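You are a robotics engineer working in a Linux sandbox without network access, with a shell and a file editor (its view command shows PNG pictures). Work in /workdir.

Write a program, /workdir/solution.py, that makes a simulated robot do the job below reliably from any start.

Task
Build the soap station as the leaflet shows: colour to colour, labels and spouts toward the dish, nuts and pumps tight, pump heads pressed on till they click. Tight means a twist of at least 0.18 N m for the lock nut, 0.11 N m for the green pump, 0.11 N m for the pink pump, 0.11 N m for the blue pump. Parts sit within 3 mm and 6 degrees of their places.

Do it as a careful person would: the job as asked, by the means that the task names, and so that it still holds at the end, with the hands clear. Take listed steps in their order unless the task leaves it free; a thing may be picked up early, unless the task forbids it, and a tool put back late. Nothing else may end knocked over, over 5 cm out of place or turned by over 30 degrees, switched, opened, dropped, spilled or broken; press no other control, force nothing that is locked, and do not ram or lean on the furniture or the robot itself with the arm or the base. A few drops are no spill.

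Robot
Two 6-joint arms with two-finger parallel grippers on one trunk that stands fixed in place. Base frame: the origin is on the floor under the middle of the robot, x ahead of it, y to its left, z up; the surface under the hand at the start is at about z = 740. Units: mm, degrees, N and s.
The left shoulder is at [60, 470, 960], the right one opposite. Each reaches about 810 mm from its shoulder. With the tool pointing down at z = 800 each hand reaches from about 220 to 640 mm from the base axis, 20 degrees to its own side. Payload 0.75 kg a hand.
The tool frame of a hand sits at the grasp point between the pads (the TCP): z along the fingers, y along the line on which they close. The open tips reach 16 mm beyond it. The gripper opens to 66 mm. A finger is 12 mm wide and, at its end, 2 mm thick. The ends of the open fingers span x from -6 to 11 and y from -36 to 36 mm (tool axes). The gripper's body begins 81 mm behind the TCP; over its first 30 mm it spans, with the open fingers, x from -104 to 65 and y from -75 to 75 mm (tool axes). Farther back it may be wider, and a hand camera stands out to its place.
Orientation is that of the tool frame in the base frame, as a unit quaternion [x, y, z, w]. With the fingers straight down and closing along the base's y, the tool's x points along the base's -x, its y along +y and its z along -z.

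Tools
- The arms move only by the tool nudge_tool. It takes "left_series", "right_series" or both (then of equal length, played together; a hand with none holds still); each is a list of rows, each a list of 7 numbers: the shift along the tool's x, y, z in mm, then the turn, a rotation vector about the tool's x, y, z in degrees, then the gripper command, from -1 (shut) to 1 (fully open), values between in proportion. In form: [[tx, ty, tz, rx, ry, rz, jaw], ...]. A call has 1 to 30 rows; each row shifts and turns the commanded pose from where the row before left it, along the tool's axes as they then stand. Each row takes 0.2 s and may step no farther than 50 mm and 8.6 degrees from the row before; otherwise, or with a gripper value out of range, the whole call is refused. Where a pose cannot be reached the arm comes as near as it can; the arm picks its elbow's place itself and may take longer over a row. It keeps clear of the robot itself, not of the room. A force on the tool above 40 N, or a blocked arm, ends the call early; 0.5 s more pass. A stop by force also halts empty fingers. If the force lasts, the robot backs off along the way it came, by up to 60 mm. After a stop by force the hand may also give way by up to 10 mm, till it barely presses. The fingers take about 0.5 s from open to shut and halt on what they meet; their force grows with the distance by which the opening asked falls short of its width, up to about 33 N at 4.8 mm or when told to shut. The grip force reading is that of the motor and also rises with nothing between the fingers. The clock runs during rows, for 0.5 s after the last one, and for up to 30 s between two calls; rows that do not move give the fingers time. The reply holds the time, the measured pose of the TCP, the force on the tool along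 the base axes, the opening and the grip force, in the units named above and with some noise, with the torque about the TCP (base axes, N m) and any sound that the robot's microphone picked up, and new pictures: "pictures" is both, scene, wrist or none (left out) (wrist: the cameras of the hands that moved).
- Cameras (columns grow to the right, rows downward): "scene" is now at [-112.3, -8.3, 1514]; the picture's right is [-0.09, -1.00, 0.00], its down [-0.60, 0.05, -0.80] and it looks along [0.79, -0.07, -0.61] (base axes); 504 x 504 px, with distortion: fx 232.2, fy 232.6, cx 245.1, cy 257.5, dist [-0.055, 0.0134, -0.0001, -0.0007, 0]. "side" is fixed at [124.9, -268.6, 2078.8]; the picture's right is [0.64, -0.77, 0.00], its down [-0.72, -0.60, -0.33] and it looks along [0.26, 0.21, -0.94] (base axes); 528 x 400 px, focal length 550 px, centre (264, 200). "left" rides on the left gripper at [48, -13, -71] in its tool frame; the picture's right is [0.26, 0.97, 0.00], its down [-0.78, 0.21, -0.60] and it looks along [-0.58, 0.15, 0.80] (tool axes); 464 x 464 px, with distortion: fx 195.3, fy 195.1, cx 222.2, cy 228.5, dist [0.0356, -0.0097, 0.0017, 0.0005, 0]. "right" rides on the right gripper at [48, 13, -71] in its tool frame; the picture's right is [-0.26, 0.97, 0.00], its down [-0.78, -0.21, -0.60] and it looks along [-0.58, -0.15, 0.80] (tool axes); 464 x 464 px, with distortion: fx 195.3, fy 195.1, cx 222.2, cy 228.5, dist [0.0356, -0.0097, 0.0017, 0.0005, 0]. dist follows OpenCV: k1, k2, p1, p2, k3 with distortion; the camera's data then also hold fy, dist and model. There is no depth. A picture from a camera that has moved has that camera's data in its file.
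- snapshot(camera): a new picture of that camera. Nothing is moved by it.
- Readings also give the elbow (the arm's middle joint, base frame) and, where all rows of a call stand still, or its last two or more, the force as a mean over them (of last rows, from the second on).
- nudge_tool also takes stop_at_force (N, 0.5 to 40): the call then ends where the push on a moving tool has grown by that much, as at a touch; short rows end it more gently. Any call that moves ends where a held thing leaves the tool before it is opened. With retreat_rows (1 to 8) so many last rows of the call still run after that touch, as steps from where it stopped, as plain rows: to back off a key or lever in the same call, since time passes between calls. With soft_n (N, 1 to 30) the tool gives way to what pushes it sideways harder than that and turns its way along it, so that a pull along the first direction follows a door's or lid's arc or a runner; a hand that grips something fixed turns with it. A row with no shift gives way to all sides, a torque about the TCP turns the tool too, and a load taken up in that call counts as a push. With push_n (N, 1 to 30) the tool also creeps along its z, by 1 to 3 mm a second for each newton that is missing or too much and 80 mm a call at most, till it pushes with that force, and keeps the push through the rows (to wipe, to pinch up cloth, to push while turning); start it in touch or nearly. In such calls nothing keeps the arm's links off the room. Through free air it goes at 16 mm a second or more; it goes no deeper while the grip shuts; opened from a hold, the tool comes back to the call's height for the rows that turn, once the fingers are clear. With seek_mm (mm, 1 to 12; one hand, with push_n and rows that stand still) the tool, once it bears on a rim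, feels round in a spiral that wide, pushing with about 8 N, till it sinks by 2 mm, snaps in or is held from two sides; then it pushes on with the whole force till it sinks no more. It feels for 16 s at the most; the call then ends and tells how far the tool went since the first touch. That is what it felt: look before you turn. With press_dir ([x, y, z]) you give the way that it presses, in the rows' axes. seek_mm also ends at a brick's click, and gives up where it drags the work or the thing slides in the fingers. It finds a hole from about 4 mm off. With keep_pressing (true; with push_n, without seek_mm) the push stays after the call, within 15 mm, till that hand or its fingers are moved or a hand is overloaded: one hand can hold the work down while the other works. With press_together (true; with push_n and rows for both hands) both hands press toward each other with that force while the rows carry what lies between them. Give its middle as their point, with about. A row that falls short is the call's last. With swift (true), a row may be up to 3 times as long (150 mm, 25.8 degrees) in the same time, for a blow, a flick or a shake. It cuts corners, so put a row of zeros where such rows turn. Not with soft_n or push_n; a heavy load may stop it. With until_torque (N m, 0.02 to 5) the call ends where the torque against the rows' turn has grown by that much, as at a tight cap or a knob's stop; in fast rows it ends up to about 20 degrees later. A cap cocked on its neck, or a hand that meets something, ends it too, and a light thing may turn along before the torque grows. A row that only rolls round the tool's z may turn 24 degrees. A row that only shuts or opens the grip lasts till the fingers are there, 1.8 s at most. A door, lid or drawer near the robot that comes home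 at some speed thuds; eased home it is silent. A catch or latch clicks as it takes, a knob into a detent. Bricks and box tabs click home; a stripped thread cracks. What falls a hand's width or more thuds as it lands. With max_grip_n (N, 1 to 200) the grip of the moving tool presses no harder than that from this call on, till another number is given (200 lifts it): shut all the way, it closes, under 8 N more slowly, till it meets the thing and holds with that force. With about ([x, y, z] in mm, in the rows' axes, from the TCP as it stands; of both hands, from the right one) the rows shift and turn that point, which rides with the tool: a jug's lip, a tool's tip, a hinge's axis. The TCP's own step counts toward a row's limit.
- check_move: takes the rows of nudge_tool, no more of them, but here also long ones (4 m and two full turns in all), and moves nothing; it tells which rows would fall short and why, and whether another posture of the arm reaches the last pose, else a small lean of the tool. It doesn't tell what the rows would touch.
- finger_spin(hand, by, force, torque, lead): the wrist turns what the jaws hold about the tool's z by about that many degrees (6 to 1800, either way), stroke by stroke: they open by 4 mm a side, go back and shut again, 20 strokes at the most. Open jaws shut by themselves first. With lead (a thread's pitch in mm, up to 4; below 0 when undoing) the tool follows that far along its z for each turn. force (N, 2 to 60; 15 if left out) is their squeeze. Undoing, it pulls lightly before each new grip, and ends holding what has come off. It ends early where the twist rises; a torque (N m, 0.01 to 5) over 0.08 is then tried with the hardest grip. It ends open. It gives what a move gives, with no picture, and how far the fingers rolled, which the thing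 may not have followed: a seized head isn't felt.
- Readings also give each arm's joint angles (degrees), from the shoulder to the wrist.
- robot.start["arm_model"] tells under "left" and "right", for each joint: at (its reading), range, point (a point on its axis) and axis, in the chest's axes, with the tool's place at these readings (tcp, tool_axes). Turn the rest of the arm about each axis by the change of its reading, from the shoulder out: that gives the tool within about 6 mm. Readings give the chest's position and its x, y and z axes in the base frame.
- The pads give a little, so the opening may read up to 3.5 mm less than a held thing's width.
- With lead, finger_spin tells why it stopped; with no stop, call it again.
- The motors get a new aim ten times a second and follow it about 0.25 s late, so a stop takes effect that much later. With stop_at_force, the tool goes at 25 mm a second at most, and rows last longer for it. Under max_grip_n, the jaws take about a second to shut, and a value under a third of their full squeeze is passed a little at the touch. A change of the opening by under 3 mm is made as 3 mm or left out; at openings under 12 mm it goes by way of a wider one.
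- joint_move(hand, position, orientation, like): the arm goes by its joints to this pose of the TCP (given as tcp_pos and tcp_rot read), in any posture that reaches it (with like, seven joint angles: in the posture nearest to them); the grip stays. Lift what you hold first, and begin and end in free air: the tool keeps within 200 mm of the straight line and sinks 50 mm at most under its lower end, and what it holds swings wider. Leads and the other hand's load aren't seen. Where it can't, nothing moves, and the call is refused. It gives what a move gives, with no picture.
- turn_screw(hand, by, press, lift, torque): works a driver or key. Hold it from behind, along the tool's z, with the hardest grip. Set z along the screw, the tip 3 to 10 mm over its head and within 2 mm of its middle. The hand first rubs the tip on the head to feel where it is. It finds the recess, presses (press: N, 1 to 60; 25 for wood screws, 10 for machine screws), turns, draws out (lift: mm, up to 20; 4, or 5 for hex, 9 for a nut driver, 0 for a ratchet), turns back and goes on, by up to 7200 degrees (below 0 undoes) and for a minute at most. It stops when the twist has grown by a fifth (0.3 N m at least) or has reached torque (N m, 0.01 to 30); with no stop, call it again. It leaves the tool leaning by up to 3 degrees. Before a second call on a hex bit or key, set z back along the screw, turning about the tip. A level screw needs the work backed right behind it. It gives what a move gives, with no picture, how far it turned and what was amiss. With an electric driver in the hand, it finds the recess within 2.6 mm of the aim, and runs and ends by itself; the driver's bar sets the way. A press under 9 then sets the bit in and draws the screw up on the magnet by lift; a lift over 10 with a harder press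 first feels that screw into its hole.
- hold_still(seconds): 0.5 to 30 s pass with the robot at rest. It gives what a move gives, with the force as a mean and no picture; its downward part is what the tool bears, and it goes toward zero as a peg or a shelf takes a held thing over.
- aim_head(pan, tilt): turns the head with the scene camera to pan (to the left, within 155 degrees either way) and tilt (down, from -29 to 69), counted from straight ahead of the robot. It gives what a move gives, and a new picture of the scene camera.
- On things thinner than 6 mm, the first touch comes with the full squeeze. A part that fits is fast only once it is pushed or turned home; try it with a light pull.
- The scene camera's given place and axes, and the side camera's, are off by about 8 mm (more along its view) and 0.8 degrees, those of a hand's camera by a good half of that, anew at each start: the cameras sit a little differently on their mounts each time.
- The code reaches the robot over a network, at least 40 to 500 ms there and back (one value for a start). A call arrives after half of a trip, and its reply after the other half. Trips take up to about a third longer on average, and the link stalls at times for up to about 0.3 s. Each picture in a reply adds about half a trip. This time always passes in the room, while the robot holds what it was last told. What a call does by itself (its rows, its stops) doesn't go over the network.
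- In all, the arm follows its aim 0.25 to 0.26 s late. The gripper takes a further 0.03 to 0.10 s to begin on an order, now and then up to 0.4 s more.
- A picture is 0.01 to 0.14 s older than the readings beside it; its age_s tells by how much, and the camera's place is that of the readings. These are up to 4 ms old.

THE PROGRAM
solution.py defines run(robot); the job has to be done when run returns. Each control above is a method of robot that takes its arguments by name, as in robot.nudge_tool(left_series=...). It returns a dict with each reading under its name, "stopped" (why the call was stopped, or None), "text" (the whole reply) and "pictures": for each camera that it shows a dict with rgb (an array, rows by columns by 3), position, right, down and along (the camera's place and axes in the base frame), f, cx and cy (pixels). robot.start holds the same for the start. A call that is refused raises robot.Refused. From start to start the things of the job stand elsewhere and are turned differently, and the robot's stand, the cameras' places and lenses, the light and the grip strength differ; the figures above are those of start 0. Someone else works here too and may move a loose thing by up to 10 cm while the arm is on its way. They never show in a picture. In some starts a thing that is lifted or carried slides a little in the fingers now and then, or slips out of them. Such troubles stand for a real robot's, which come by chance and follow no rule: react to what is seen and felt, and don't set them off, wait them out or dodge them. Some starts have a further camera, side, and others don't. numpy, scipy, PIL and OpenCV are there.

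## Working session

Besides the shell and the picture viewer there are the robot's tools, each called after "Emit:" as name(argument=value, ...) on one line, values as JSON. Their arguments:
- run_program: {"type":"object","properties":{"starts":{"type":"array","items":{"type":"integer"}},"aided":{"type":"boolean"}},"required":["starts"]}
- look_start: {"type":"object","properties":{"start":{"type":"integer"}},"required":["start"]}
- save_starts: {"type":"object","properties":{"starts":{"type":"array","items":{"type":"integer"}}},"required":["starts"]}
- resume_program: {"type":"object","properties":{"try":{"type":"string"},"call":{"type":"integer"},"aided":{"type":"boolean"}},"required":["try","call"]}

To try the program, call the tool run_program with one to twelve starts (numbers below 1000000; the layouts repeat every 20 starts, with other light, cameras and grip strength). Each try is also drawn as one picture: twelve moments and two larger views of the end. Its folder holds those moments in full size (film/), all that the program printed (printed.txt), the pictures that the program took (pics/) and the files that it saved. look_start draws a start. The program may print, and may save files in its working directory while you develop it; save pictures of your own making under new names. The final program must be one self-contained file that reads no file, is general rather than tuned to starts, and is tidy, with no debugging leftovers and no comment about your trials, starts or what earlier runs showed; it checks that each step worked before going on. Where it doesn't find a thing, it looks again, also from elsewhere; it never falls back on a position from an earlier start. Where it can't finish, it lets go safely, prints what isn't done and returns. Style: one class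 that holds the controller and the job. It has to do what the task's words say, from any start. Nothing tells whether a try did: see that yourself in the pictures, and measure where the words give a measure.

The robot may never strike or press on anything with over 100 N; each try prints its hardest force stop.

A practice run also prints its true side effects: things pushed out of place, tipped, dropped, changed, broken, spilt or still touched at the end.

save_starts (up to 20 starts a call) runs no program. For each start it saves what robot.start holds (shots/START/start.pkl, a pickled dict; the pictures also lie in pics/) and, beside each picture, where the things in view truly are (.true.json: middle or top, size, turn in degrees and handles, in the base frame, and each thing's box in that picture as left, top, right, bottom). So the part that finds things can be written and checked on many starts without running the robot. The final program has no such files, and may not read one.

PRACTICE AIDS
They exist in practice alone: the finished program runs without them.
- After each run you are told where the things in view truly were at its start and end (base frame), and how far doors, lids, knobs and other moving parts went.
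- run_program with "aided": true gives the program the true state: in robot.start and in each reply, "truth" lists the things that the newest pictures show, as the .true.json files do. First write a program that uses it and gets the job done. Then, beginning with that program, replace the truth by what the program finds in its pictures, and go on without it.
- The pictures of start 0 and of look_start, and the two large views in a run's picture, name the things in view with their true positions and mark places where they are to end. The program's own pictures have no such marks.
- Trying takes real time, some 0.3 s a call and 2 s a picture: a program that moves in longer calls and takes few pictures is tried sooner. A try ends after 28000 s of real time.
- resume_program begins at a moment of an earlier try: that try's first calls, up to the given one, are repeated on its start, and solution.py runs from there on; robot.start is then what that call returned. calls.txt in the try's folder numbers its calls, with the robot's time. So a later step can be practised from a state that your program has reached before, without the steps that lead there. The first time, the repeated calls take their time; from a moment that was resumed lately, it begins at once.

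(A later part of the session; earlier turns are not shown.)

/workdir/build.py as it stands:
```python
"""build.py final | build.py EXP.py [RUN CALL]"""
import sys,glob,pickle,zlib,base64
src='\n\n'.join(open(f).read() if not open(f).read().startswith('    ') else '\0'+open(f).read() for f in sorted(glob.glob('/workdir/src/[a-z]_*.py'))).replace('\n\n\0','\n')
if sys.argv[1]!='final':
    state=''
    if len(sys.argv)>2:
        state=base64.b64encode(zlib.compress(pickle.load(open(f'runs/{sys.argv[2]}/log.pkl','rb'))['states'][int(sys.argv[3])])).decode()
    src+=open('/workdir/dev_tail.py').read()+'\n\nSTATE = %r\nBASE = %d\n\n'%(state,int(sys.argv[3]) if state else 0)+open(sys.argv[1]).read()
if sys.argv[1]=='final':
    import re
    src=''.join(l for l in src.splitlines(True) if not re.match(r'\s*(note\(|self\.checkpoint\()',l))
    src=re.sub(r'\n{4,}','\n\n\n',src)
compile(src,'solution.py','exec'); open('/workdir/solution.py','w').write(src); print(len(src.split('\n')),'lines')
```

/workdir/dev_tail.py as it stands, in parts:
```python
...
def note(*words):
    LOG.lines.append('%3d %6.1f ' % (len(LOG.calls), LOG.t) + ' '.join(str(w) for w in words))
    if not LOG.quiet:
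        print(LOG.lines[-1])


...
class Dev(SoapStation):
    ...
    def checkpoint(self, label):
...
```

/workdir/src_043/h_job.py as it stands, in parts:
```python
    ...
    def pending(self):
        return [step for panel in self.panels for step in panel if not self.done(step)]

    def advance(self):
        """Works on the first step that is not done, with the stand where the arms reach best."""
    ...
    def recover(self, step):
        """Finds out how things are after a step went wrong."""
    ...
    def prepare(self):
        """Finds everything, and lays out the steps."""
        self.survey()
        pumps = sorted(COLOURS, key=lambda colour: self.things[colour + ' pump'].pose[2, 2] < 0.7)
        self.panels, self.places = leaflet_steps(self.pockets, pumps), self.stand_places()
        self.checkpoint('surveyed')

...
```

Emit:
run_program(starts=[283,285,287,292,293,294,295,297,281,286,291,299])

```text
start 283: the program ran to its end; ended at 1945 s after 867 calls; force stops 0; side effects: none; picture: runs/043_start283/film.png
truly, at the start (base frame, mm): soap station stand middle [581.0, 72.0, 800.0], turned -2.0 degrees; drip dish middle [526.0, -150.0, 752.0], turned 0.0 degrees; drip grid middle [526.0, -225.0, 754.0], turned 0.0 degrees; lock bar middle [576.0, -297.0, 760.0], turned 0.0 degrees; green pump bottle middle [612.0, 251.0, 800.0], turned -90.0 degrees; pink pump bottle middle [633.0, 401.0, 800.0], turned -176.0 degrees; blue pump bottle middle [612.0, 325.0, 800.0], turned -90.0 degrees; lock nut middle [646.0, -155.0, 753.0], turned -90.0 degrees; lock nut middle [652.0, -205.0, 753.0], turned -131.0 degrees; green pump middle [540.0, 325.0, 802.0], turned -90.0 degrees; green pump head middle [467.0,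 250.0, 753.0], turned -25.0 degrees; pink pump middle [540.0, 251.0, 802.0], turned -90.0 degrees; pink pump head middle [467.0, 324.0, 753.0], turned -25.0 degrees; blue pump middle [540.0, 399.0, 802.0], turned -90.0 degrees; blue pump head middle [467.0, 398.0, 753.0], turned -25.0 degrees; pump bottle tray middle [576.0, 325.0, 779.0], turned -90.0 degrees
truly, at the end (base frame, mm): soap station stand middle [446.0, 25.0, 800.0], turned 77.0 degrees; drip dish middle [478.0, 17.0, 760.0], turned 77.0 degrees; drip grid middle [479.0, 16.0, 766.0], turned 77.0 degrees; lock bar middle [412.0, 32.0, 841.0], turned 77.0 degrees; green pump bottle middle [399.0, -23.0, 808.0], turned 76.0 degrees; pink pump bottle middle [412.0, 33.0, 808.0], turned 77.0 degrees; blue pump bottle middle [424.0, 88.0, 808.0], turned 76.0 degrees; lock nut middle [435.0, 136.0, 855.0], turned -48.0 degrees; lock nut middle [388.0, -71.0, 855.0], turned -117.0 degrees; green pump middle [399.0, -23.0, 833.0], turned 120.0 degrees; green pump head middle [420.0, -28.0, 886.0], turned 78.0 degrees; pink pump middle [412.0, 33.0, 833.0], turned -117.0 degrees; pink pump head middle [433.0, 28.0, 885.0], turned 77.0 degrees; blue pump middle [424.0, 88.0, 833.0], turned -162.0 degrees; blue pump head middle [445.0, 83.0, 885.0], turned 77.0 degrees; pump bottle tray middle [575.0, 325.0, 779.0], turned -90.0 degrees
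The soap station is built.

start 285: the program ran to its end; ended at 1875 s after 847 calls; force stops 0; side effects: none; picture: runs/043_start285/film.png
truly, at the start (base frame, mm): soap station stand middle [433.0, 87.0, 800.0], turned 142.0 degrees; drip dish middle [361.0, -102.0, 752.0], turned 1.0 degrees; drip grid middle [363.0, -177.0, 754.0], turned 1.0 degrees; lock bar middle [414.0, -248.0, 760.0], turned 1.0 degrees; green pump bottle middle [462.0, 301.0, 800.0], turned -90.0 degrees; pink pump bottle middle [462.0, 449.0, 800.0], turned -90.0 degrees; blue pump bottle middle [499.0, 367.0, 800.0], turned 134.0 degrees; lock nut middle [501.0, -97.0, 753.0], turned 31.0 degrees; lock nut middle [461.0, -169.0, 753.0], turned -179.0 degrees; green pump middle [390.0, 375.0, 802.0], turned -90.0 degrees; green pump head middle [317.0, 300.0, 753.0], turned -25.0 degrees; pink pump middle [390.0, 301.0, 802.0], turned -90.0 degrees; pink pump head middle [317.0, 374.0, 753.0], turned -25.0 degrees; blue pump middle [390.0, 449.0, 802.0], turned -90.0 degrees; blue pump head middle [317.0, 448.0, 753.0], turned -25.0 degrees; pump bottle tray middle [426.0, 375.0, 779.0], turned -90.0 degrees
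truly, at the end (base frame, mm): soap station stand middle [334.0, 69.0, 800.0], turned 89.0 degrees; drip dish middle [367.0, 68.0, 760.0], turned -91.0 degrees; drip grid middle [366.0, 68.0, 766.0], turned 89.0 degrees; lock bar middle [299.0, 70.0, 841.0], turned -92.0 degrees; green pump bottle middle [298.0, 13.0, 808.0], turned 89.0 degrees; pink pump bottle middle [299.0, 70.0, 808.0], turned 89.0 degrees; blue pump bottle middle [300.0, 127.0, 808.0], turned 87.0 degrees; lock nut middle [297.0, -36.0, 855.0], turned 9.0 degrees; lock nut middle [301.0, 176.0, 855.0], turned 97.0 degrees; green pump middle [298.0, 13.0, 833.0], turned -134.0 degrees; green pump head middle [319.0, 12.0, 885.0], turned 88.0 degrees; pink pump middle [299.0, 70.0, 833.0], turned -121.0 degrees; pink pump head middle [321.0, 68.0, 886.0], turned 87.0 degrees; blue pump middle [300.0, 127.0, 833.0], turned -128.0 degrees; blue pump head middle [322.0, 126.0, 885.0], turned 90.0 degrees; pump bottle tray middle [425.0, 375.0, 779.0], turned -90.0 degrees
The soap station is built.

start 287: the program ran to its end; ended at 2704 s after 1011 calls; force stops 0; side effects: none; picture: runs/043_start287/film.png
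truly, at the start (base frame, mm): soap station stand middle [460.0, 83.0, 800.0], turned 173.0 degrees; drip dish middle [372.0, -99.0, 752.0], turned 1.0 degrees; drip grid middle [373.0, -174.0, 754.0], turned 1.0 degrees; lock bar middle [424.0, -246.0, 760.0], turned 1.0 degrees; green pump bottle middle [462.0, 301.0, 800.0], turned -90.0 degrees; pink pump bottle middle [462.0, 449.0, 800.0], turned -90.0 degrees; blue pump bottle middle [489.0, 375.0, 800.0], turned 150.0 degrees; lock nut middle [492.0, -103.0, 753.0], turned -89.0 degrees; lock nut middle [493.0, -171.0, 753.0], turned -89.0 degrees; green pump middle [390.0, 375.0, 802.0], turned -90.0 degrees; green pump head middle [317.0, 300.0, 753.0], turned -25.0 degrees; pink pump middle [390.0, 301.0, 802.0], turned -90.0 degrees; pink pump head middle [317.0, 374.0, 753.0], turned -25.0 degrees; blue pump middle [390.0, 449.0, 802.0], turned -90.0 degrees; blue pump head middle [317.0, 448.0, 753.0], turned -25.0 degrees; soap stand tray middle [423.0, -174.0, 748.0], turned -89.0 degrees
truly, at the end (base frame, mm): soap station stand middle [327.0, 61.0, 800.0], turned 87.0 degrees; drip dish middle [361.0, 60.0, 760.0], turned -93.0 degrees; drip grid middle [361.0, 59.0, 766.0], turned -93.0 degrees; lock bar middle [293.0, 63.0, 841.0], turned -93.0 degrees; green pump bottle middle [289.0, 6.0, 808.0], turned 87.0 degrees; pink pump bottle middle [293.0, 62.0, 808.0], turned 87.0 degrees; blue pump bottle middle [296.0, 120.0, 808.0], turned 87.0 degrees; lock nut middle [287.0, -43.0, 855.0], turned -81.0 degrees; lock nut middle [297.0, 169.0, 855.0], turned 9.0 degrees; green pump middle [289.0, 6.0, 833.0], turned -137.0 degrees; green pump head middle [311.0, 5.0, 885.0], turned 87.0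 degrees; pink pump middle [293.0, 62.0, 833.0], turned -125.0 degrees; pink pump head middle [314.0, 61.0, 885.0], turned 87.0 degrees; blue pump middle [296.0, 120.0, 833.0], turned -153.0 degrees; blue pump head middle [317.0, 120.0, 885.0], turned 90.0 degrees; pump bottle tray middle [424.0, 376.0, 779.0], turned -90.0 degrees
The soap station is built.

start 292: the program ran to its end; ended at 1628 s after 764 calls; force stops 0; side effects: none; picture: runs/043_start292/film.png
truly, at the start (base frame, mm): soap station stand middle [470.0, 79.0, 800.0], turned -92.0 degrees; drip dish middle [426.0, -100.0, 752.0], turned 0.0 degrees; drip grid middle [426.0, -175.0, 754.0], turned 0.0 degrees; lock bar middle [476.0, -247.0, 760.0], turned 0.0 degrees; green pump bottle middle [512.0, 301.0, 800.0], turned -90.0 degrees; pink pump bottle middle [512.0, 449.0, 800.0], turned -90.0 degrees; blue pump bottle middle [512.0, 375.0, 800.0], turned -90.0 degrees; lock nut middle [546.0, -105.0, 753.0], turned -90.0 degrees; lock nut middle [546.0, -173.0, 753.0], turned -90.0 degrees; green pump middle [440.0, 375.0, 802.0], turned -90.0 degrees; green pump head middle [367.0, 300.0, 753.0], turned -25.0 degrees; pink pump middle [440.0, 301.0, 802.0], turned -90.0 degrees; pink pump head middle [367.0, 374.0, 753.0], turned -25.0 degrees; blue pump middle [440.0, 449.0, 802.0], turned -90.0 degrees; blue pump head middle [367.0, 448.0, 753.0], turned -25.0 degrees; pump bottle tray middle [476.0, 375.0, 779.0], turned -90.0 degrees
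truly, at the end (base frame, mm): soap station stand middle [378.0, 69.0, 800.0], turned 83.0 degrees; drip dish middle [412.0, 64.0, 760.0], turned -97.0 degrees; drip grid middle [412.0, 64.0, 766.0], turned 83.0 degrees; lock bar middle [344.0, 73.0, 841.0], turned -97.0 degrees; green pump bottle middle [337.0, 16.0, 808.0], turned 83.0 degrees; pink pump bottle middle [344.0, 73.0, 808.0], turned 83.0 degrees; blue pump bottle middle [350.0, 129.0, 808.0], turned 81.0 degrees; lock nut middle [356.0, 178.0, 855.0], turned -41.0 degrees; lock nut middle [331.0, -33.0, 855.0], turned -85.0 degrees; green pump middle [337.0, 16.0, 833.0], turned -140.0 degrees; green pump head middle [358.0, 14.0, 885.0], turned 83.0 degrees; pink pump middle [344.0, 73.0, 833.0], turned -112.0 degrees; pink pump head middle [365.0, 71.0, 886.0], turned 83.0 degrees; blue pump middle [350.0, 129.0, 833.0], turned -131.0 degrees; blue pump head middle [371.0, 127.0, 885.0], turned 83.0 degrees; pump bottle tray middle [474.0, 376.0, 779.0], turned -89.0 degrees
The soap station is built.

start 293: the program ran to its end; ended at 1569 s after 721 calls; force stops 0; side effects: none; picture: runs/043_start293/film.png
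truly, at the start (base frame, mm): soap station stand middle [452.0, -51.0, 800.0], turned 104.0 degrees; drip dish middle [376.0, -250.0, 752.0], turned 0.0 degrees; drip grid middle [376.0, -325.0, 754.0], turned 0.0 degrees; lock bar middle [426.0, -397.0, 760.0], turned 0.0 degrees; green pump bottle middle [462.0, 151.0, 800.0], turned -90.0 degrees; pink pump bottle middle [502.0, 298.0, 800.0], turned 58.0 degrees; blue pump bottle middle [504.0, 225.0, 800.0], turned -93.0 degrees; lock nut middle [496.0, -255.0, 753.0], turned -90.0 degrees; lock nut middle [485.0, -312.0, 753.0], turned -56.0 degrees; green pump middle [390.0, 225.0, 802.0], turned -90.0 degrees; green pump head middle [317.0, 150.0, 753.0], turned -25.0 degrees; pink pump middle [390.0, 151.0, 802.0], turned -90.0 degrees; pink pump head middle [317.0, 224.0, 753.0], turned -25.0 degrees; blue pump middle [390.0, 299.0, 802.0], turned -90.0 degrees; blue pump head middle [317.0, 298.0, 753.0], turned -25.0 degrees; pump bottle tray middle [426.0, 225.0, 779.0], turned -90.0 degrees
truly, at the end (base frame, mm): soap station stand middle [348.0, -33.0, 800.0], turned -110.0 degrees; drip dish middle [316.0, -21.0, 760.0], turned 70.0 degrees; drip grid middle [317.0, -21.0, 766.0], turned 70.0 degrees; lock bar middle [380.0, -44.0, 841.0], turned 70.0 degrees; green pump bottle middle [400.0, 9.0, 808.0], turned -110.0 degrees; pink pump bottle middle [380.0, -44.0, 808.0], turned -110.0 degrees; blue pump bottle middle [361.0, -99.0, 808.0], turned -110.0 degrees; lock nut middle [416.0, 55.0, 855.0], turned -147.0 degrees; lock nut middle [345.0, -144.0, 855.0], turned -65.0 degrees; green pump middle [400.0, 9.0, 833.0], turned -153.0 degrees; green pump head middle [380.0, 16.0, 885.0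], turned -110.0 degrees; pink pump middle [380.0, -44.0, 833.0], turned -109.0 degrees; pink pump head middle [360.0, -37.0, 885.0], turned -110.0 degrees; blue pump middle [361.0, -99.0, 833.0], turned -33.0 degrees; blue pump head middle [342.0, -92.0, 886.0], turned -109.0 degrees; soap stand tray middle [426.0, -325.0, 748.0], turned -90.0 degrees
The soap station is built.

start 294: the program ran to its end; ended at 1768 s after 740 calls; force stops 1, the hardest at 50 N; side effects: none; picture: runs/043_start294/film.png
truly, at the start (base frame, mm): soap station stand middle [427.0, -15.0, 800.0], turned 13.0 degrees; drip dish middle [376.0, -200.0, 752.0], turned 0.0 degrees; drip grid middle [376.0, -275.0, 754.0], turned 0.0 degrees; lock bar middle [426.0, -347.0, 760.0], turned 0.0 degrees; green pump bottle middle [462.0, 201.0, 800.0], turned -90.0 degrees; pink pump bottle middle [462.0, 349.0, 800.0], turned -90.0 degrees; blue pump bottle middle [462.0, 275.0, 800.0], turned -90.0 degrees; lock nut middle [517.0, -211.0, 753.0], turned 86.0 degrees; lock nut middle [495.0, -259.0, 753.0], turned 79.0 degrees; green pump middle [390.0, 275.0, 802.0], turned -90.0 degrees; green pump head middle [317.0, 200.0, 753.0], turned -25.0 degrees; pink pump middle [390.0, 201.0, 802.0], turned -90.0 degrees; pink pump head middle [317.0, 274.0, 753.0], turned -25.0 degrees; blue pump middle [390.0, 349.0, 802.0], turned -90.0 degrees; blue pump head middle [317.0, 348.0, 753.0], turned -25.0 degrees; pump bottle tray middle [426.0, 275.0, 779.0], turned -90.0 degrees
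truly, at the end (base frame, mm): soap station stand middle [370.0, 13.0, 800.0], turned 77.0 degrees; drip dish middle [403.0, 6.0, 760.0], turned 77.0 degrees; drip grid middle [402.0, 6.0, 766.0], turned -104.0 degrees; lock bar middle [337.0, 21.0, 841.0], turned 77.0 degrees; green pump bottle middle [323.0, -35.0, 808.0], turned 76.0 degrees; pink pump bottle middle [336.0, 21.0, 808.0], turned 77.0 degrees; blue pump bottle middle [348.0, 76.0, 808.0], turned 77.0 degrees; lock nut middle [359.0, 124.0, 855.0], turned 71.0 degrees; lock nut middle [312.0, -83.0, 855.0], turned 74.0 degrees; green pump middle [323.0, -35.0, 833.0], turned -164.0 degrees; green pump head middle [344.0, -40.0, 885.0], turned 77.0 degrees; pink pump middle [336.0, 21.0, 833.0], turned -102.0 degrees; pink pump head middle [356.0, 16.0, 886.0], turned 76.0 degrees; blue pump middle [348.0, 76.0, 833.0], turned -134.0 degrees; blue pump head middle [369.0, 72.0, 885.0], turned 79.0 degrees; pump bottle tray middle [422.0, 279.0, 779.0], turned -91.0 degrees
The soap station is built.

start 295: the program ran to its end; ended at 1902 s after 776 calls; force stops 0; side effects: none; picture: runs/043_start295/film.png
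truly, at the start (base frame, mm): soap station stand middle [523.0, 45.0, 800.0], turned 20.0 degrees; drip dish middle [484.0, -154.0, 752.0], turned -7.0 degrees; drip grid middle [475.0, -228.0, 754.0], turned -7.0 degrees; lock bar middle [516.0, -306.0, 760.0], turned -7.0 degrees; green pump bottle middle [562.0, 251.0, 800.0], turned -90.0 degrees; pink pump bottle middle [576.0, 402.0, 800.0], turned -116.0 degrees; blue pump bottle middle [562.0, 325.0, 800.0], turned -90.0 degrees; lock nut middle [612.0, -181.0, 753.0], turned -180.0 degrees; lock nut middle [585.0, -226.0, 753.0], turned 96.0 degrees; green pump middle [490.0, 325.0, 802.0], turned -90.0 degrees; green pump head middle [417.0, 250.0, 753.0], turned -25.0 degrees; pink pump middle [490.0, 251.0, 802.0], turned -90.0 degrees; pink pump head middle [417.0, 324.0, 753.0], turned -25.0 degrees; blue pump middle [490.0, 399.0, 802.0], turned -90.0 degrees; blue pump head middle [417.0, 398.0, 753.0], turned -25.0 degrees; pump bottle tray middle [526.0, 325.0, 779.0], turned -90.0 degrees
truly, at the end (base frame, mm): soap station stand middle [425.0, 77.0, 800.0], turned 81.0 degrees; drip dish middle [458.0, 72.0, 760.0], turned 81.0 degrees; drip grid middle [458.0, 72.0, 766.0], turned 81.0 degrees; lock bar middle [391.0, 83.0, 841.0], turned 81.0 degrees; green pump bottle middle [382.0, 27.0, 808.0], turned 81.0 degrees; pink pump bottle middle [390.0, 83.0, 808.0], turned 81.0 degrees; blue pump bottle middle [399.0, 139.0, 808.0], turned 80.0 degrees; lock nut middle [407.0, 187.0, 855.0], turned 154.0 degrees; lock nut middle [374.0, -22.0, 855.0], turned 85.0 degrees; green pump middle [382.0, 27.0, 833.0], turned -133.0 degrees; green pump head middle [403.0, 23.0, 885.0], turned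 80.0 degrees; pink pump middle [390.0, 83.0, 833.0], turned -114.0 degrees; pink pump head middle [411.0, 80.0, 885.0], turned 81.0 degrees; blue pump middle [399.0, 139.0, 833.0], turned -116.0 degrees; blue pump head middle [420.0, 136.0, 885.0], turned 82.0 degrees; pump bottle tray middle [526.0, 325.0, 779.0], turned -90.0 degrees
The soap station is built.

start 297: the program ran to its end; ended at 2208 s after 956 calls; force stops 0; side effects: none; picture: runs/043_start297/film.png
truly, at the start (base frame, mm): soap station stand middle [561.0, 53.0, 800.0], turned 73.0 degrees; drip dish middle [476.0, -150.0, 752.0], turned 0.0 degrees; drip grid middle [476.0, -225.0, 754.0], turned 0.0 degrees; lock bar middle [526.0, -297.0, 760.0], turned 0.0 degrees; green pump bottle middle [562.0, 251.0, 800.0], turned -90.0 degrees; pink pump bottle middle [562.0, 399.0, 800.0], turned -90.0 degrees; blue pump bottle middle [562.0, 325.0, 800.0], turned -90.0 degrees; lock nut middle [579.0, -129.0, 753.0], turned -13.0 degrees; lock nut middle [596.0, -223.0, 753.0], turned -90.0 degrees; green pump middle [490.0, 325.0, 802.0], turned -90.0 degrees; green pump head middle [417.0, 250.0, 753.0], turned -25.0 degrees; pink pump middle [490.0, 251.0, 802.0], turned -90.0 degrees; pink pump head middle [417.0, 324.0, 753.0], turned -25.0 degrees; blue pump middle [490.0, 399.0, 802.0], turned -90.0 degrees; blue pump head middle [417.0, 398.0, 753.0], turned -25.0 degrees; soap stand tray middle [526.0, -225.0, 748.0], turned -90.0 degrees
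truly, at the end (base frame, mm): soap station stand middle [442.0, 87.0, 800.0], turned 87.0 degrees; drip dish middle [476.0, 85.0, 760.0], turned 88.0 degrees; drip grid middle [476.0, 84.0, 766.0], turned 88.0 degrees; lock bar middle [408.0, 89.0, 841.0], turned 87.0 degrees; green pump bottle middle [404.0, 32.0, 808.0], turned 87.0 degrees; pink pump bottle middle [407.0, 89.0, 808.0], turned 87.0 degrees; blue pump bottle middle [409.0, 146.0, 808.0], turned 86.0 degrees; lock nut middle [402.0, -17.0, 855.0], turned -51.0 degrees; lock nut middle [411.0, 195.0, 855.0], turned 92.0 degrees; green pump middle [404.0, 32.0, 833.0], turned -138.0 degrees; green pump head middle [425.0, 31.0, 885.0], turned 88.0 degrees; pink pump middle [407.0, 89.0, 833.0], turned -119.0 degrees; pink pump head middle [428.0, 88.0, 885.0], turned 87.0 degrees; blue pump middle [409.0, 146.0, 833.0], turned -124.0 degrees; blue pump head middle [431.0, 145.0, 885.0], turned 89.0 degrees; pump bottle tray middle [524.0, 327.0, 779.0], turned -91.0 degrees
The soap station is built.

start 281: the program ran to its end; ended at 1611 s after 743 calls; force stops 0; side effects: none; picture: runs/043_start281/film.png
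truly, at the start (base frame, mm): soap station stand middle [408.0, 61.0, 800.0], turned -34.0 degrees; drip dish middle [376.0, -150.0, 752.0], turned 0.0 degrees; drip grid middle [376.0, -225.0, 754.0], turned 0.0 degrees; lock bar middle [426.0, -297.0, 760.0], turned 0.0 degrees; green pump bottle middle [462.0, 251.0, 800.0], turned -90.0 degrees; pink pump bottle middle [496.0, 390.0, 800.0], turned -95.0 degrees; blue pump bottle middle [462.0, 325.0, 800.0], turned -90.0 degrees; lock nut middle [496.0, -155.0, 753.0], turned -90.0 degrees; lock nut middle [496.0, -223.0, 753.0], turned -90.0 degrees; green pump middle [390.0, 325.0, 802.0], turned -90.0 degrees; green pump head middle [317.0, 250.0, 753.0], turned -25.0 degrees; pink pump middle [390.0, 251.0, 802.0], turned -90.0 degrees; pink pump head middle [317.0, 324.0, 753.0], turned -25.0 degrees; blue pump middle [422.0, 433.0, 761.0], turned 75.0 degrees; blue pump head middle [317.0, 398.0, 753.0], turned -25.0 degrees; soap stand tray middle [426.0, -225.0, 748.0], turned -90.0 degrees
truly, at the end (base frame, mm): soap station stand middle [371.0, 44.0, 800.0], turned 57.0 degrees; drip dish middle [400.0, 26.0, 760.0], turned 58.0 degrees; drip grid middle [399.0, 26.0, 766.0], turned 57.0 degrees; lock bar middle [343.0, 63.0, 841.0], turned 57.0 degrees; green pump bottle middle [311.0, 14.0, 808.0], turned 57.0 degrees; pink pump bottle middle [342.0, 62.0, 808.0], turned 57.0 degrees; blue pump bottle middle [373.0, 111.0, 808.0], turned 56.0 degrees; lock nut middle [399.0, 152.0, 855.0], turned 7.0 degrees; lock nut middle [285.0, -27.0, 855.0], turned -111.0 degrees; green pump middle [311.0, 14.0, 833.0], turned -152.0 degrees; green pump head middle [329.0, 3.0, 885.0], turned 57.0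 degrees; pink pump middle [342.0, 62.0, 833.0], turned -121.0 degrees; pink pump head middle [360.0, 50.0, 885.0], turned 57.0 degrees; blue pump middle [373.0, 111.0, 833.0], turned 25.0 degrees; blue pump head middle [391.0, 100.0, 886.0], turned 58.0 degrees; pump bottle tray middle [425.0, 326.0, 779.0], turned -90.0 degrees
The soap station is built.

start 286: the program ran to its end; ended at 2229 s after 892 calls; force stops 1, the hardest at 40 N; side effects: none; picture: runs/043_start286/film.png
truly, at the start (base frame, mm): soap station stand middle [475.0, 128.0, 800.0], turned 87.0 degrees; drip dish middle [426.0, -50.0, 752.0], turned 0.0 degrees; drip grid middle [426.0, -125.0, 754.0], turned 0.0 degrees; lock bar middle [476.0, -197.0, 760.0], turned 0.0 degrees; green pump bottle middle [512.0, 351.0, 800.0], turned -90.0 degrees; pink pump bottle middle [512.0, 499.0, 800.0], turned -90.0 degrees; blue pump bottle middle [512.0, 425.0, 800.0], turned -90.0 degrees; lock nut middle [546.0, -55.0, 753.0], turned -90.0 degrees; lock nut middle [527.0, -105.0, 753.0], turned -172.0 degrees; green pump middle [440.0, 425.0, 802.0], turned -90.0 degrees; green pump head middle [367.0, 350.0, 753.0], turned -25.0 degrees; pink pump middle [440.0, 351.0, 802.0], turned -90.0 degrees; pink pump head middle [367.0, 424.0, 753.0], turned -25.0 degrees; blue pump middle [569.0, 498.0, 759.0], turned 85.0 degrees; blue pump head middle [367.0, 498.0, 753.0], turned -25.0 degrees; soap stand tray middle [476.0, -125.0, 748.0], turned -90.0 degrees
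truly, at the end (base frame, mm): soap station stand middle [400.0, 135.0, 800.0], turned -111.0 degrees; drip dish middle [368.0, 147.0, 760.0], turned 69.0 degrees; drip grid middle [369.0, 147.0, 766.0], turned 69.0 degrees; lock bar middle [432.0, 122.0, 841.0], turned 69.0 degrees; green pump bottle middle [453.0, 175.0, 808.0], turned -111.0 degrees; pink pump bottle middle [432.0, 122.0, 808.0], turned -111.0 degrees; blue pump bottle middle [413.0, 69.0, 808.0], turned -111.0 degrees; lock nut middle [471.0, 221.0, 855.0], turned 111.0 degrees; lock nut middle [394.0, 23.0, 855.0], turned -161.0 degrees; green pump middle [453.0, 175.0, 833.0], turned -140.0 degrees; green pump head middle [434.0, 183.0, 885.0], turned -111.0 degrees; pink pump middle [432.0, 122.0, 833.0], turned -125.0 degrees; pink pump head middle [412.0, 129.0, 885.0], turned -110.0 degrees; blue pump middle [413.0, 69.0, 833.0], turned 123.0 degrees; blue pump head middle [393.0, 77.0, 885.0], turned -113.0 degrees; pump bottle tray middle [474.0, 426.0, 779.0], turned -90.0 degrees
The soap station is built.

start 291: the program ran to its end; ended at 632 s after 163 calls; force stops 0; side effects: none; picture: runs/043_start291/film.png
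truly, at the start (base frame, mm): soap station stand middle [572.0, 84.0, 800.0], turned -89.0 degrees; drip dish middle [526.0, -100.0, 752.0], turned 0.0 degrees; drip grid middle [539.0, -171.0, 754.0], turned -4.0 degrees; lock bar middle [576.0, -247.0, 760.0], turned 0.0 degrees; green pump bottle middle [612.0, 301.0, 800.0], turned -90.0 degrees; pink pump bottle middle [612.0, 449.0, 800.0], turned -90.0 degrees; blue pump bottle middle [639.0, 372.0, 800.0], turned 116.0 degrees; lock nut middle [646.0, -105.0, 753.0], turned -90.0 degrees; lock nut middle [646.0, -173.0, 753.0], turned -90.0 degrees; green pump middle [566.0, 357.0, 759.0], turned -124.0 degrees; green pump head middle [467.0, 300.0, 753.0], turned -25.0 degrees; pink pump middle [540.0, 301.0, 802.0], turned -90.0 degrees; pink pump head middle [467.0, 374.0, 753.0], turned -25.0 degrees; blue pump middle [540.0, 449.0, 802.0], turned -90.0 degrees; blue pump head middle [467.0, 448.0, 753.0], turned -25.0 degrees; soap stand tray middle [576.0, -175.0, 748.0], turned -90.0 degrees
truly, at the end (base frame, mm): soap station stand middle [572.0, 84.0, 800.0], turned -89.0 degrees; drip dish middle [526.0, -100.0, 752.0], turned 0.0 degrees; drip grid middle [539.0, -171.0, 754.0], turned -4.0 degrees; lock bar middle [576.0, -247.0, 760.0], turned 0.0 degrees; green pump bottle middle [612.0, 301.0, 800.0], turned -90.0 degrees; pink pump bottle middle [612.0, 449.0, 800.0], turned -90.0 degrees; blue pump bottle middle [639.0, 372.0, 800.0], turned 116.0 degrees; lock nut middle [646.0, -105.0, 753.0], turned -90.0 degrees; lock nut middle [646.0, -173.0, 753.0], turned -90.0 degrees; green pump middle [566.0, 357.0, 759.0], turned -124.0 degrees; green pump head middle [467.0, 300.0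, 753.0], turned -25.0 degrees; pink pump middle [540.0, 301.0, 802.0], turned -90.0 degrees; pink pump head middle [467.0, 374.0, 753.0], turned -25.0 degrees; blue pump middle [540.0, 449.0, 802.0], turned -90.0 degrees; blue pump head middle [467.0, 448.0, 753.0], turned -25.0 degrees; pump bottle tray middle [576.0, 375.0, 779.0], turned -90.0 degrees
Stopped: the dish was tried too often
Not done: put dish, put grid, put blue bottle, put pink bottle, put green bottle, put bar, put nut 1, put nut 2, screw nut 1, screw nut 2, put pink pump, screw pink pump, put blue pump, screw blue pump, put green pump, screw green pump, put blue head, press blue head, put pink head, press pink head, put green head, press green head, turn blue head, turn pink head, turn green head.

start 299: the program ran to its end; ended at 2202 s after 838 calls; force stops 0; side effects: none; picture: runs/043_start299/film.png
truly, at the start (base frame, mm): soap station stand middle [445.0, 40.0, 800.0], turned -172.0 degrees; drip dish middle [389.0, -153.0, 752.0], turned -7.0 degrees; drip grid middle [380.0, -227.0, 754.0], turned -7.0 degrees; lock bar middle [420.0, -305.0, 760.0], turned -7.0 degrees; green pump bottle middle [462.0, 251.0, 800.0], turned -90.0 degrees; pink pump bottle middle [462.0, 399.0, 800.0], turned -90.0 degrees; blue pump bottle middle [479.0, 317.0, 800.0], turned 171.0 degrees; lock nut middle [508.0, -173.0, 753.0], turned -97.0 degrees; lock nut middle [485.0, -244.0, 753.0], turned -71.0 degrees; green pump middle [412.0, 323.0, 759.0], turned 132.0 degrees; green pump head middle [317.0, 250.0, 753.0], turned -25.0 degrees; pink pump middle [390.0, 251.0, 802.0], turned -90.0 degrees; pink pump head middle [317.0, 324.0, 753.0], turned -25.0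 degrees; blue pump middle [390.0, 399.0, 802.0], turned -90.0 degrees; blue pump head middle [317.0, 398.0, 753.0], turned -25.0 degrees; pump bottle tray middle [426.0, 325.0, 779.0], turned -90.0 degrees
truly, at the end (base frame, mm): soap station stand middle [333.0, 44.0, 800.0], turned 84.0 degrees; drip dish middle [367.0, 40.0, 760.0], turned 84.0 degrees; drip grid middle [367.0, 40.0, 766.0], turned -96.0 degrees; lock bar middle [299.0, 48.0, 841.0], turned 83.0 degrees; green pump bottle middle [292.0, -9.0, 808.0], turned 84.0 degrees; pink pump bottle middle [298.0, 48.0, 808.0], turned 84.0 degrees; blue pump bottle middle [304.0, 104.0, 808.0], turned 82.0 degrees; lock nut middle [286.0, -58.0, 855.0], turned -111.0 degrees; lock nut middle [310.0, 153.0, 855.0], turned 24.0 degrees; green pump middle [292.0, -9.0, 833.0], turned -48.0 degrees; green pump head middle [313.0, -12.0, 885.0], turned 84.0 degrees; pink pump middle [298.0, 48.0, 833.0], turned -127.0 degrees; pink pump head middle [319.0, 45.0, 886.0], turned 83.0 degrees; blue pump middle [304.0, 104.0, 833.0], turned -143.0 degrees; blue pump head middle [325.0, 102.0, 884.0], turned 84.0 degrees; pump bottle tray middle [428.0, 325.0, 779.0], turned -90.0 degrees
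The soap station is built.
```

```bash
cd /workdir; ls runs/043_start291 runs/043_start291/pics | head -30; cut -c1-140 runs/043_start291/calls.txt | sed -n '1,70p'
```

```text
runs/043_start291:
calls.txt
film
film.png
pics
printed.txt
solution.py

runs/043_start291/pics:
000_left.json
000_left.png
000_right.json
000_right.png
000_scene.json
000_scene.png
000_side.json
000_side.png
004_scene.json
004_scene.png
005_left.json
005_left.png
007_left.json
007_left.png
008_left.json
008_left.png
010_left.json
010_left.png
011_left.json
011_left.png
013_left.json
1 2.7 s nudge_tool
2 6.8 s nudge_tool
3 8.2 s aim_head
4 14.3 s nudge_tool
5 18.4 s nudge_tool
6 21.1 s nudge_tool
7 24.4 s nudge_tool
8 26.4 s nudge_tool
9 30.3 s nudge_tool
10 33.2 s nudge_tool
11 36.5 s nudge_tool
12 40.5 s nudge_tool
13 43.9 s nudge_tool
14 47.0 s nudge_tool
15 51.4 s nudge_tool
16 55.6 s nudge_tool
17 57.3 s nudge_tool
18 58.9 s nudge_tool
19 60.8 s nudge_tool
20 62.9 s nudge_tool
21 64.5 s nudge_tool
22 69.8 s nudge_tool
23 73.2 s nudge_tool
24 76.8 s nudge_tool
25 79.5 s nudge_tool
26 83.9 s nudge_tool
27 101.5 s nudge_tool
28 105.7 s nudge_tool
29 109.9 s nudge_tool
30 114.1 s nudge_tool
31 146.8 s nudge_tool
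32 148.6 s nudge_tool
33 150.9 s nudge_tool
34 152.4 s nudge_tool
35 156.2 s nudge_tool
36 159.2 s nudge_tool
37 164.5 s nudge_tool
38 169.1 s nudge_tool
39 172.2 s nudge_tool
40 174.8 s nudge_tool
41 178.2 s nudge_tool
42 181.9 s nudge_tool
43 190.4 s nudge_tool
44 194.5 s nudge_tool
45 196.2 s nudge_tool
46 198.5 s nudge_tool
47 200.0 s nudge_tool
48 202.5 s nudge_tool
49 204.8 s nudge_tool
50 209.7 s nudge_tool
51 215.7 s nudge_tool
52 219.9 s nudge_tool
53 222.5 s nudge_tool
54 225.6 s nudge_tool
55 229.2 s nudge_tool
56 238.2 s nudge_tool
57 242.1 s nudge_tool
58 243.9 s nudge_tool
59 246.2 s nudge_tool
60 247.7 s nudge_tool
61 252.1 s nudge_tool
62 256.0 s nudge_tool
63 261.0 s nudge_tool
64 265.6 s nudge_tool
65 268.4 s nudge_tool
66 271.2 s nudge_tool
67 275.2 s nudge_tool
68 278.0 s nudge_tool
69 286.8 s nudge_tool
70 290.7 s nudge_tool
```

View /workdir/runs/043_start291/film.png

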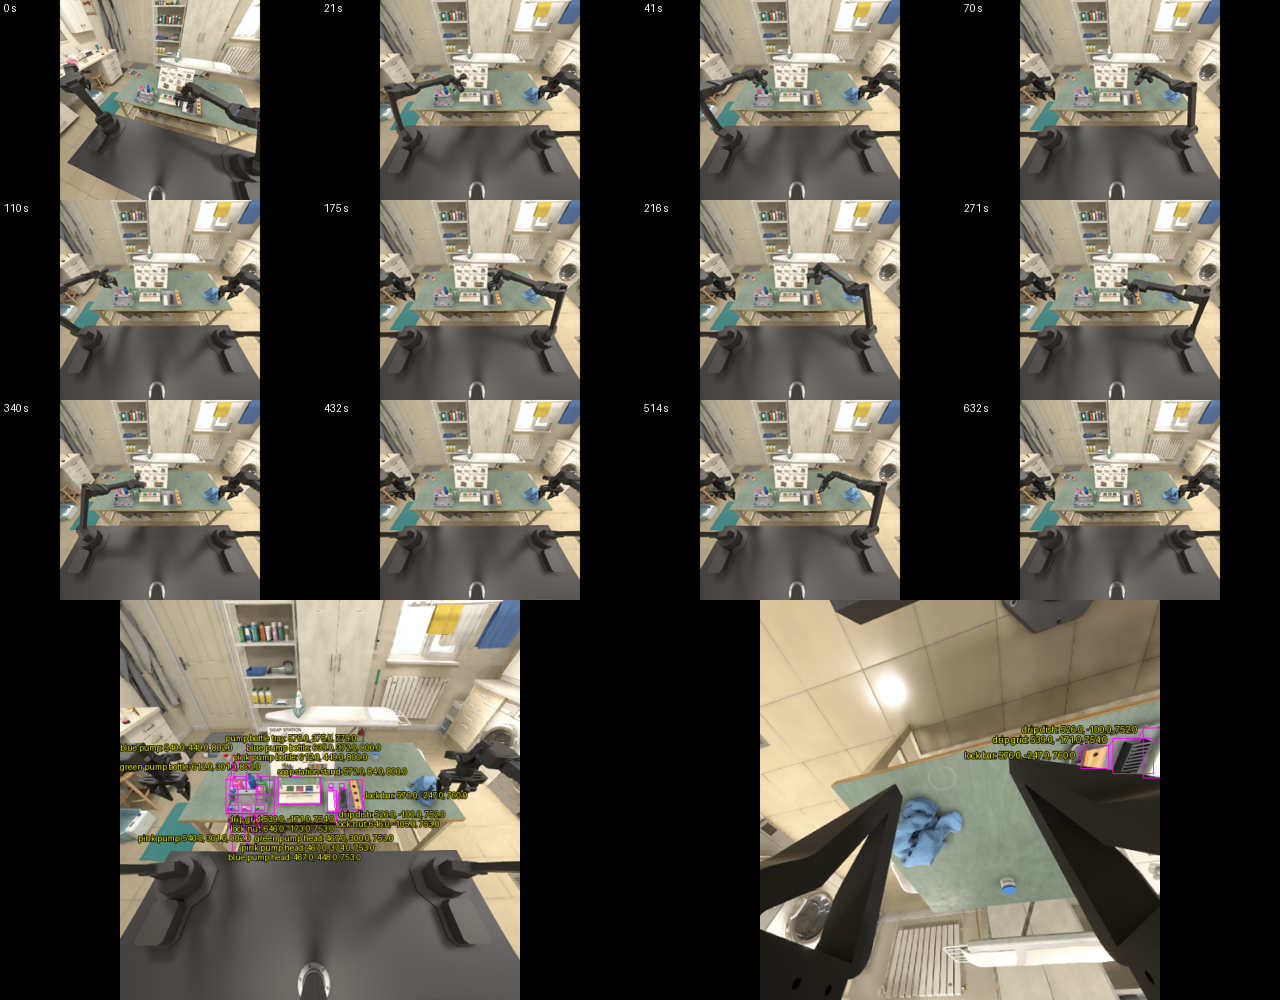

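```bash
cd /workdir && cat > x14.py <<'EOF'
def experiment(s):
    s.prepare()
    for k in range(3):
        step = s.pending()[0]
        try:
            s.advance(); s.checkpoint('advanced'); break
        except Trouble as t:
            note('TROUBLE', t); s.checkpoint('trouble'); s.recover(step); s.checkpoint('recovered')
EOF
python build.py x14.py
```

```text
2449 lines
```

Emit:
run_program(starts=[291])

```text
start 291: the program ran to its end; ended at 217 s after 73 calls; force stops 0; side effects: none; picture: runs/044_start291/film.png
truly, at the start (base frame, mm): soap station stand middle [572.0, 84.0, 800.0], turned -89.0 degrees; drip dish middle [526.0, -100.0, 752.0], turned 0.0 degrees; drip grid middle [539.0, -171.0, 754.0], turned -4.0 degrees; lock bar middle [576.0, -247.0, 760.0], turned 0.0 degrees; green pump bottle middle [612.0, 301.0, 800.0], turned -90.0 degrees; pink pump bottle middle [612.0, 449.0, 800.0], turned -90.0 degrees; blue pump bottle middle [639.0, 372.0, 800.0], turned 116.0 degrees; lock nut middle [646.0, -105.0, 753.0], turned -90.0 degrees; lock nut middle [646.0, -173.0, 753.0], turned -90.0 degrees; green pump middle [566.0, 357.0, 759.0], turned -124.0 degrees; green pump head middle [467.0, 300.0, 753.0], turned -25.0 degrees; pink pump middle [540.0, 301.0, 802.0], turned -90.0 degrees; pink pump head middle [467.0, 374.0, 753.0], turned -25.0 degrees; blue pump middle [540.0, 449.0, 802.0], turned -90.0 degrees; blue pump head middle [467.0, 448.0, 753.0], turned -25.0 degrees; soap stand tray middle [576.0, -175.0, 748.0], turned -90.0 degrees
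truly, at the end (base frame, mm): soap station stand middle [508.0, 70.0, 800.0], turned -86.0 degrees; drip dish middle [473.0, 67.0, 760.0], turned 94.0 degrees; drip grid middle [539.0, -171.0, 754.0], turned -4.0 degrees; lock bar middle [576.0, -247.0, 760.0], turned 0.0 degrees; green pump bottle middle [612.0, 301.0, 800.0], turned -90.0 degrees; pink pump bottle middle [612.0, 449.0, 800.0], turned -90.0 degrees; blue pump bottle middle [639.0, 372.0, 800.0], turned 116.0 degrees; lock nut middle [646.0, -105.0, 753.0], turned -90.0 degrees; lock nut middle [646.0, -173.0, 753.0], turned -90.0 degrees; green pump middle [566.0, 357.0, 759.0], turned -124.0 degrees; green pump head middle [467.0, 300.0, 753.0], turned -25.0 degrees; pink pump middle [540.0, 301.0, 802.0], turned -90.0 degrees; pink pump head middle [467.0, 374.0, 753.0], turned -25.0 degrees; blue pump middle [540.0, 449.0, 802.0], turned -90.0 degrees; blue pump head middle [467.0, 448.0, 753.0], turned -25.0 degrees; soap stand tray middle [576.0, -175.0, 748.0], turned -90.0 degrees
```

```bash
cd /workdir && cp final_043.py solution.py && ls runs/043_start291/pics/*.png | xargs -n1 basename | sed 's/.png//; s/_left/L/; s/_right/R/' | tr '\n' ' '; echo; cat runs/043_start291/pics/005_left.json | tr -d ' \n' | cut -c1-600; echo; cat t34.py | head -30; grep -v " fit " runs/044_start291/trace.txt | cut -c1-150 | head -50
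```

```text
000L 000R 000_scene 000_side 004_scene 005L 007L 008L 010L 011L 013L 014L 016L 017L 019L 020L 023R 025R 026R 027R 029R 030R 031R 033R 034R 036R 037R 041L 042L 044L 045L 050L 052L 055R 056R 057R 059R 060R 063L 067L 069L 071R 073R 074R 075R 076R 079L 084L 085L 088R 089R 090R 092R 093R 096L 100L 101L 104R 105R 106R 108R 109R 111L 116L 117L 119R 121R 122R 123R 124R 127L 131L 132L 135R 136R 137R 138R 139R 142L 146L 147L 149R 151R 152R 153R 154R 156L 161L 162L 164R 165R 167R 168R 169R 171L 176L 177L 179R 180R 181R 182R 183R 186L 190L 191L 194R 195R 196R 197R 198R 
{"position":[577.2,197.7,1042.4],"right":[0.6989,-0.5781,0.4212],"down":[-0.7138,-0.6014,0.3589],"along":[0.0458,-0.5515,-0.8329],"f":195.3,"cx":222.2,"cy":228.5,"fy":195.1,"dist":[0.0356,-0.0097,0.0017,0.0005,0],"model":"radial","age_s":0.122}

from dev import *
import sys
def state(run,call,cls=Dev):
    L=getlog(run); job=cls.__new__(cls); job.robot=None; job.restore(L.states[call]); job.slips=[]; return job
def culprit(job,arm,tool,width,thing):
    out=[]
    for n,t in job.things.items():
        if t is thing: continue
        P=place(job.pose_of(t),t.model.skin); fr=[arm.base@l for l in links(ORIGIN,job.joints_for(arm,tool)+arm.offset)]
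        for part,B in (('fingers',hand_at(tool,width+8)[:2]),('palm',hand_at(tool,width+8)[2:]),('forearm',[(FOREARM_BODY,fr[3])]),('way',[b for z in (15,40,70) for b in hand_at(withdrawn(tool,z),width+8)])):
            g=gap_to(P,B,6)
            if g<5: out.append('%s-%s %.1f'%(part,n,g))
    return out
def explain(job,step,top=8):
    T=job.things; d=T[step.name]; out=[]
    for arm in job.arms:
        for g in d.kind.grips:
            for yaw in range(0,360,d.model.period or 45):
                goal=T['stand'].pose@step.seat@turn(Z,yaw)
                c=job.awkwardness(arm,(d.pose@g.pose)[None],d.kind.lift)[0],job.awkwardness(arm,(goal@g.pose)[None],job.headroom(d))[0]
                if sum(c)<12: out.append((sum(c)+g.cost,arm,g,goal,c))
    for c,arm,g,goal,cs in sorted(out,key=lambda o:o[0])[:top]: print(arm.name,g.tilt,g.pose[:2,3].round(),np.round(cs,1),culprit(job,arm,d.pose@g.pose,g.width,d),culprit(job,arm,goal@g.pose,g.width,d))
if __name__=='__main__':
    job=state('025_start122',60); job.things['stand'].pose=upright(407.1,80.6,740,88.1); explain(job,job.pending()[0])
    job=state('025_start128',56); job.things['stand'].pose=upright(488.4,78.9,740,-90.5); explain(job,job.pending()[0])
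    job=state('025_start128',434); job.things['stand'].pose=upright(506,77.5,740,90); explain(job,job.pending()[0])
  3    8.2 locate stand share 0.77 n 112 [576.13  89.59 741.6    0.41  -0.17 -88.72] 0
  3    8.2 locate leaflet share 0.49 n 13 [767.8   79.55 740.04   0.02  -0.01  -0.7 ] 0
 26   85.4 locate leaflet share 0.94 n 251 [756.12  74.64 743.7   -0.13   1.59  -0.94] 0
 26   85.4 locate bottle tray share 0.77 n 879 [577.18 372.02 737.35  -0.11   0.6   -0.19] 0
 26   85.4 locate bottle tray share 0.48 n 471 [ 575.28 -174.96  735.26   -0.52    0.76  179.99] 0
 26   85.4 locate bottle tray share 0.77 n 879 [577.18 372.02 737.35  -0.11   0.6   -0.19] 0
 26   85.4 locate green bottle share 0.70 n 228 [613.89 299.5  744.66   0.06  -0.4   90.13] 0
 26   85.4 label green bottle [ 0.   -2.94  1.   -0.93]
 26   85.4 locate pink bottle share 0.84 n 317 [614.45 446.56 744.03  -0.13   0.01  90.13] 0
 26   85.4 label pink bottle [ 0.   -0.77  1.74 -1.49]
 26   85.4 locate blue bottle share 0.83 n 280 [641.24 369.72 744.44   0.04  -0.14 117.9 ] 0
 26   85.4 label blue bottle [ 0.   -1.62 -1.65 -0.63]
 26   85.4 locate green head share 0.72 n 302 [478.13 317.08 743.52  -0.33   0.11 -25.31] 0
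 26   85.4 locate pink head share 0.89 n 271 [478.14 391.19 743.99  -0.14   0.1  -24.93] 0
 26   85.4 locate blue head share 0.79 n 305 [478.04 464.36 743.63  -0.13   0.03 -25.65] 0
 26   85.4 locate green pump share 0.69 n 168 [580.69 364.26 758.79 -27.19  87.08  27.15] 0
 26   85.4 locate pink pump share 0.89 n 344 [541.93 298.93 817.9   -0.1   -0.09   0.2 ] 0
 26   85.4 locate blue pump share 0.87 n 325 [542.14 447.01 817.8    0.07  -0.06   0.37] 0
 26   85.4 locate parts tray share 0.90 n 340 [ 575.16 -176.33  736.39   -0.02   -0.12   -0.03] 0
 26   85.4 locate bar share 0.96 n 1132 [ 577.27 -248.59  755.59    0.24    0.04   -0.05] 0
 26   85.4 locate dish share 0.97 n 356 [ 526.8  -101.75  745.22    0.45   -0.34   -0.24] 0
 26   85.4 locate grid share 0.89 n 628 [ 540.32 -172.54  743.75    0.22    0.08  175.74] 0
 26   85.4 locate nut 1 share 0.82 n 169 [ 646.96 -107.12  744.02    0.25   -0.15   -0.09] 0
 26   85.4 locate nut 2 share 0.78 n 182 [ 646.91 -174.62  743.14    0.17   -0.17   -0.06] 0
 26   85.4 label green bottle [ 3.96 -2.51  0.   -2.65]
 26   85.4 label pink bottle [ 2.66 -2.26  0.   -0.77]
 26   85.4 label blue bottle [ 0.   -1.62 -2.38 -0.63]
 26   85.4 ===== surveyed
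 26   85.4 drag left 40 40 [-100.     28.57] 14 [573.66  82.24 740.01  -0.01   0.02 -89.35] [495.17  66.67 740.    -0.    -0.   -90.  ] [495.17  66.67
 39  139.9 gripped stand 40.2 of 40 [-1.    0.13  0.25  0.64 -0.49 -0.66]
 40  142.2 hauled 3.5 [-6.41  4.33  0.28 -0.3  -0.74  1.06] 76.0 40.3 [14.6, -1.1, -6.4]
 41  144.5 hauled 4.0 [-8.53  7.23  2.22 -0.27 -0.56  1.49] 84.0 40.8 [13.7, 0.2, -3.3]
 42  145.6 hauled 4.9 [-1.86  3.67  2.56 -0.27 -1.13  1.04] 83.0 40.6 [1.3, 14.0, 9.9]
 43  146.7 hauled 5.3 [-1.73  3.38  2.5  -0.27 -1.09  0.93] 83.0 40.6 [2.9, 11.6, 8.0]
 44  147.8 hauled 5.7 [-1.62  3.26  2.47 -0.17 -1.05  0.83] 84.0 40.6 [0.1, 16.7, 7.3]
 49  163.0 locate bottle tray share 0.63 n 34 [575.69 367.7  738.39  -0.26  -0.77 179.5 ] 0
 49  163.0 locate parts tray share 0.84 n 54 [ 576.98 -170.31  736.97   -0.06    0.34   -0.18] 0
 49  163.0 dragged [506.91  66.12 739.95  -0.01  -0.01 -86.39]
 49  163.0 plan dish 5.942582869297233 right 40
 57  183.6 gripped dish 42.9 of 44 [ 0.2  -2.03 -0.02  0.56  0.54 -0.27]
 64  200.6 hover [-0.91 -0.82  9.81 -0.53  0.55  0.03]
 65  202.7 sunk [ 0.28  0.61  6.95 -0.08  0.32  0.19]
 66  204.6 sunk [ 1.88 -0.94  5.68 -0.17  0.1   0.16]
 67  206.3 sunk [ 2.46 -0.29  4.06  0.05  0.24  0.07]
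 68  208.0 sunk [2.57 0.46 2.19 0.1  0.82 0.27]
 69  209.7 sunk [2.5  0.29 1.85 0.12 1.18 0.28]
 70  211.4 sunk [1.9  0.48 1.32 0.24 1.43 0.24]
 71  213.1 down [ 2.17  0.56  0.14 -0.11  0.35  0.27]
 73  216.5 left [ 0.    0.33 -0.11  0.01 -0.05  0.01]
 73  216.5 ===== advanced
```

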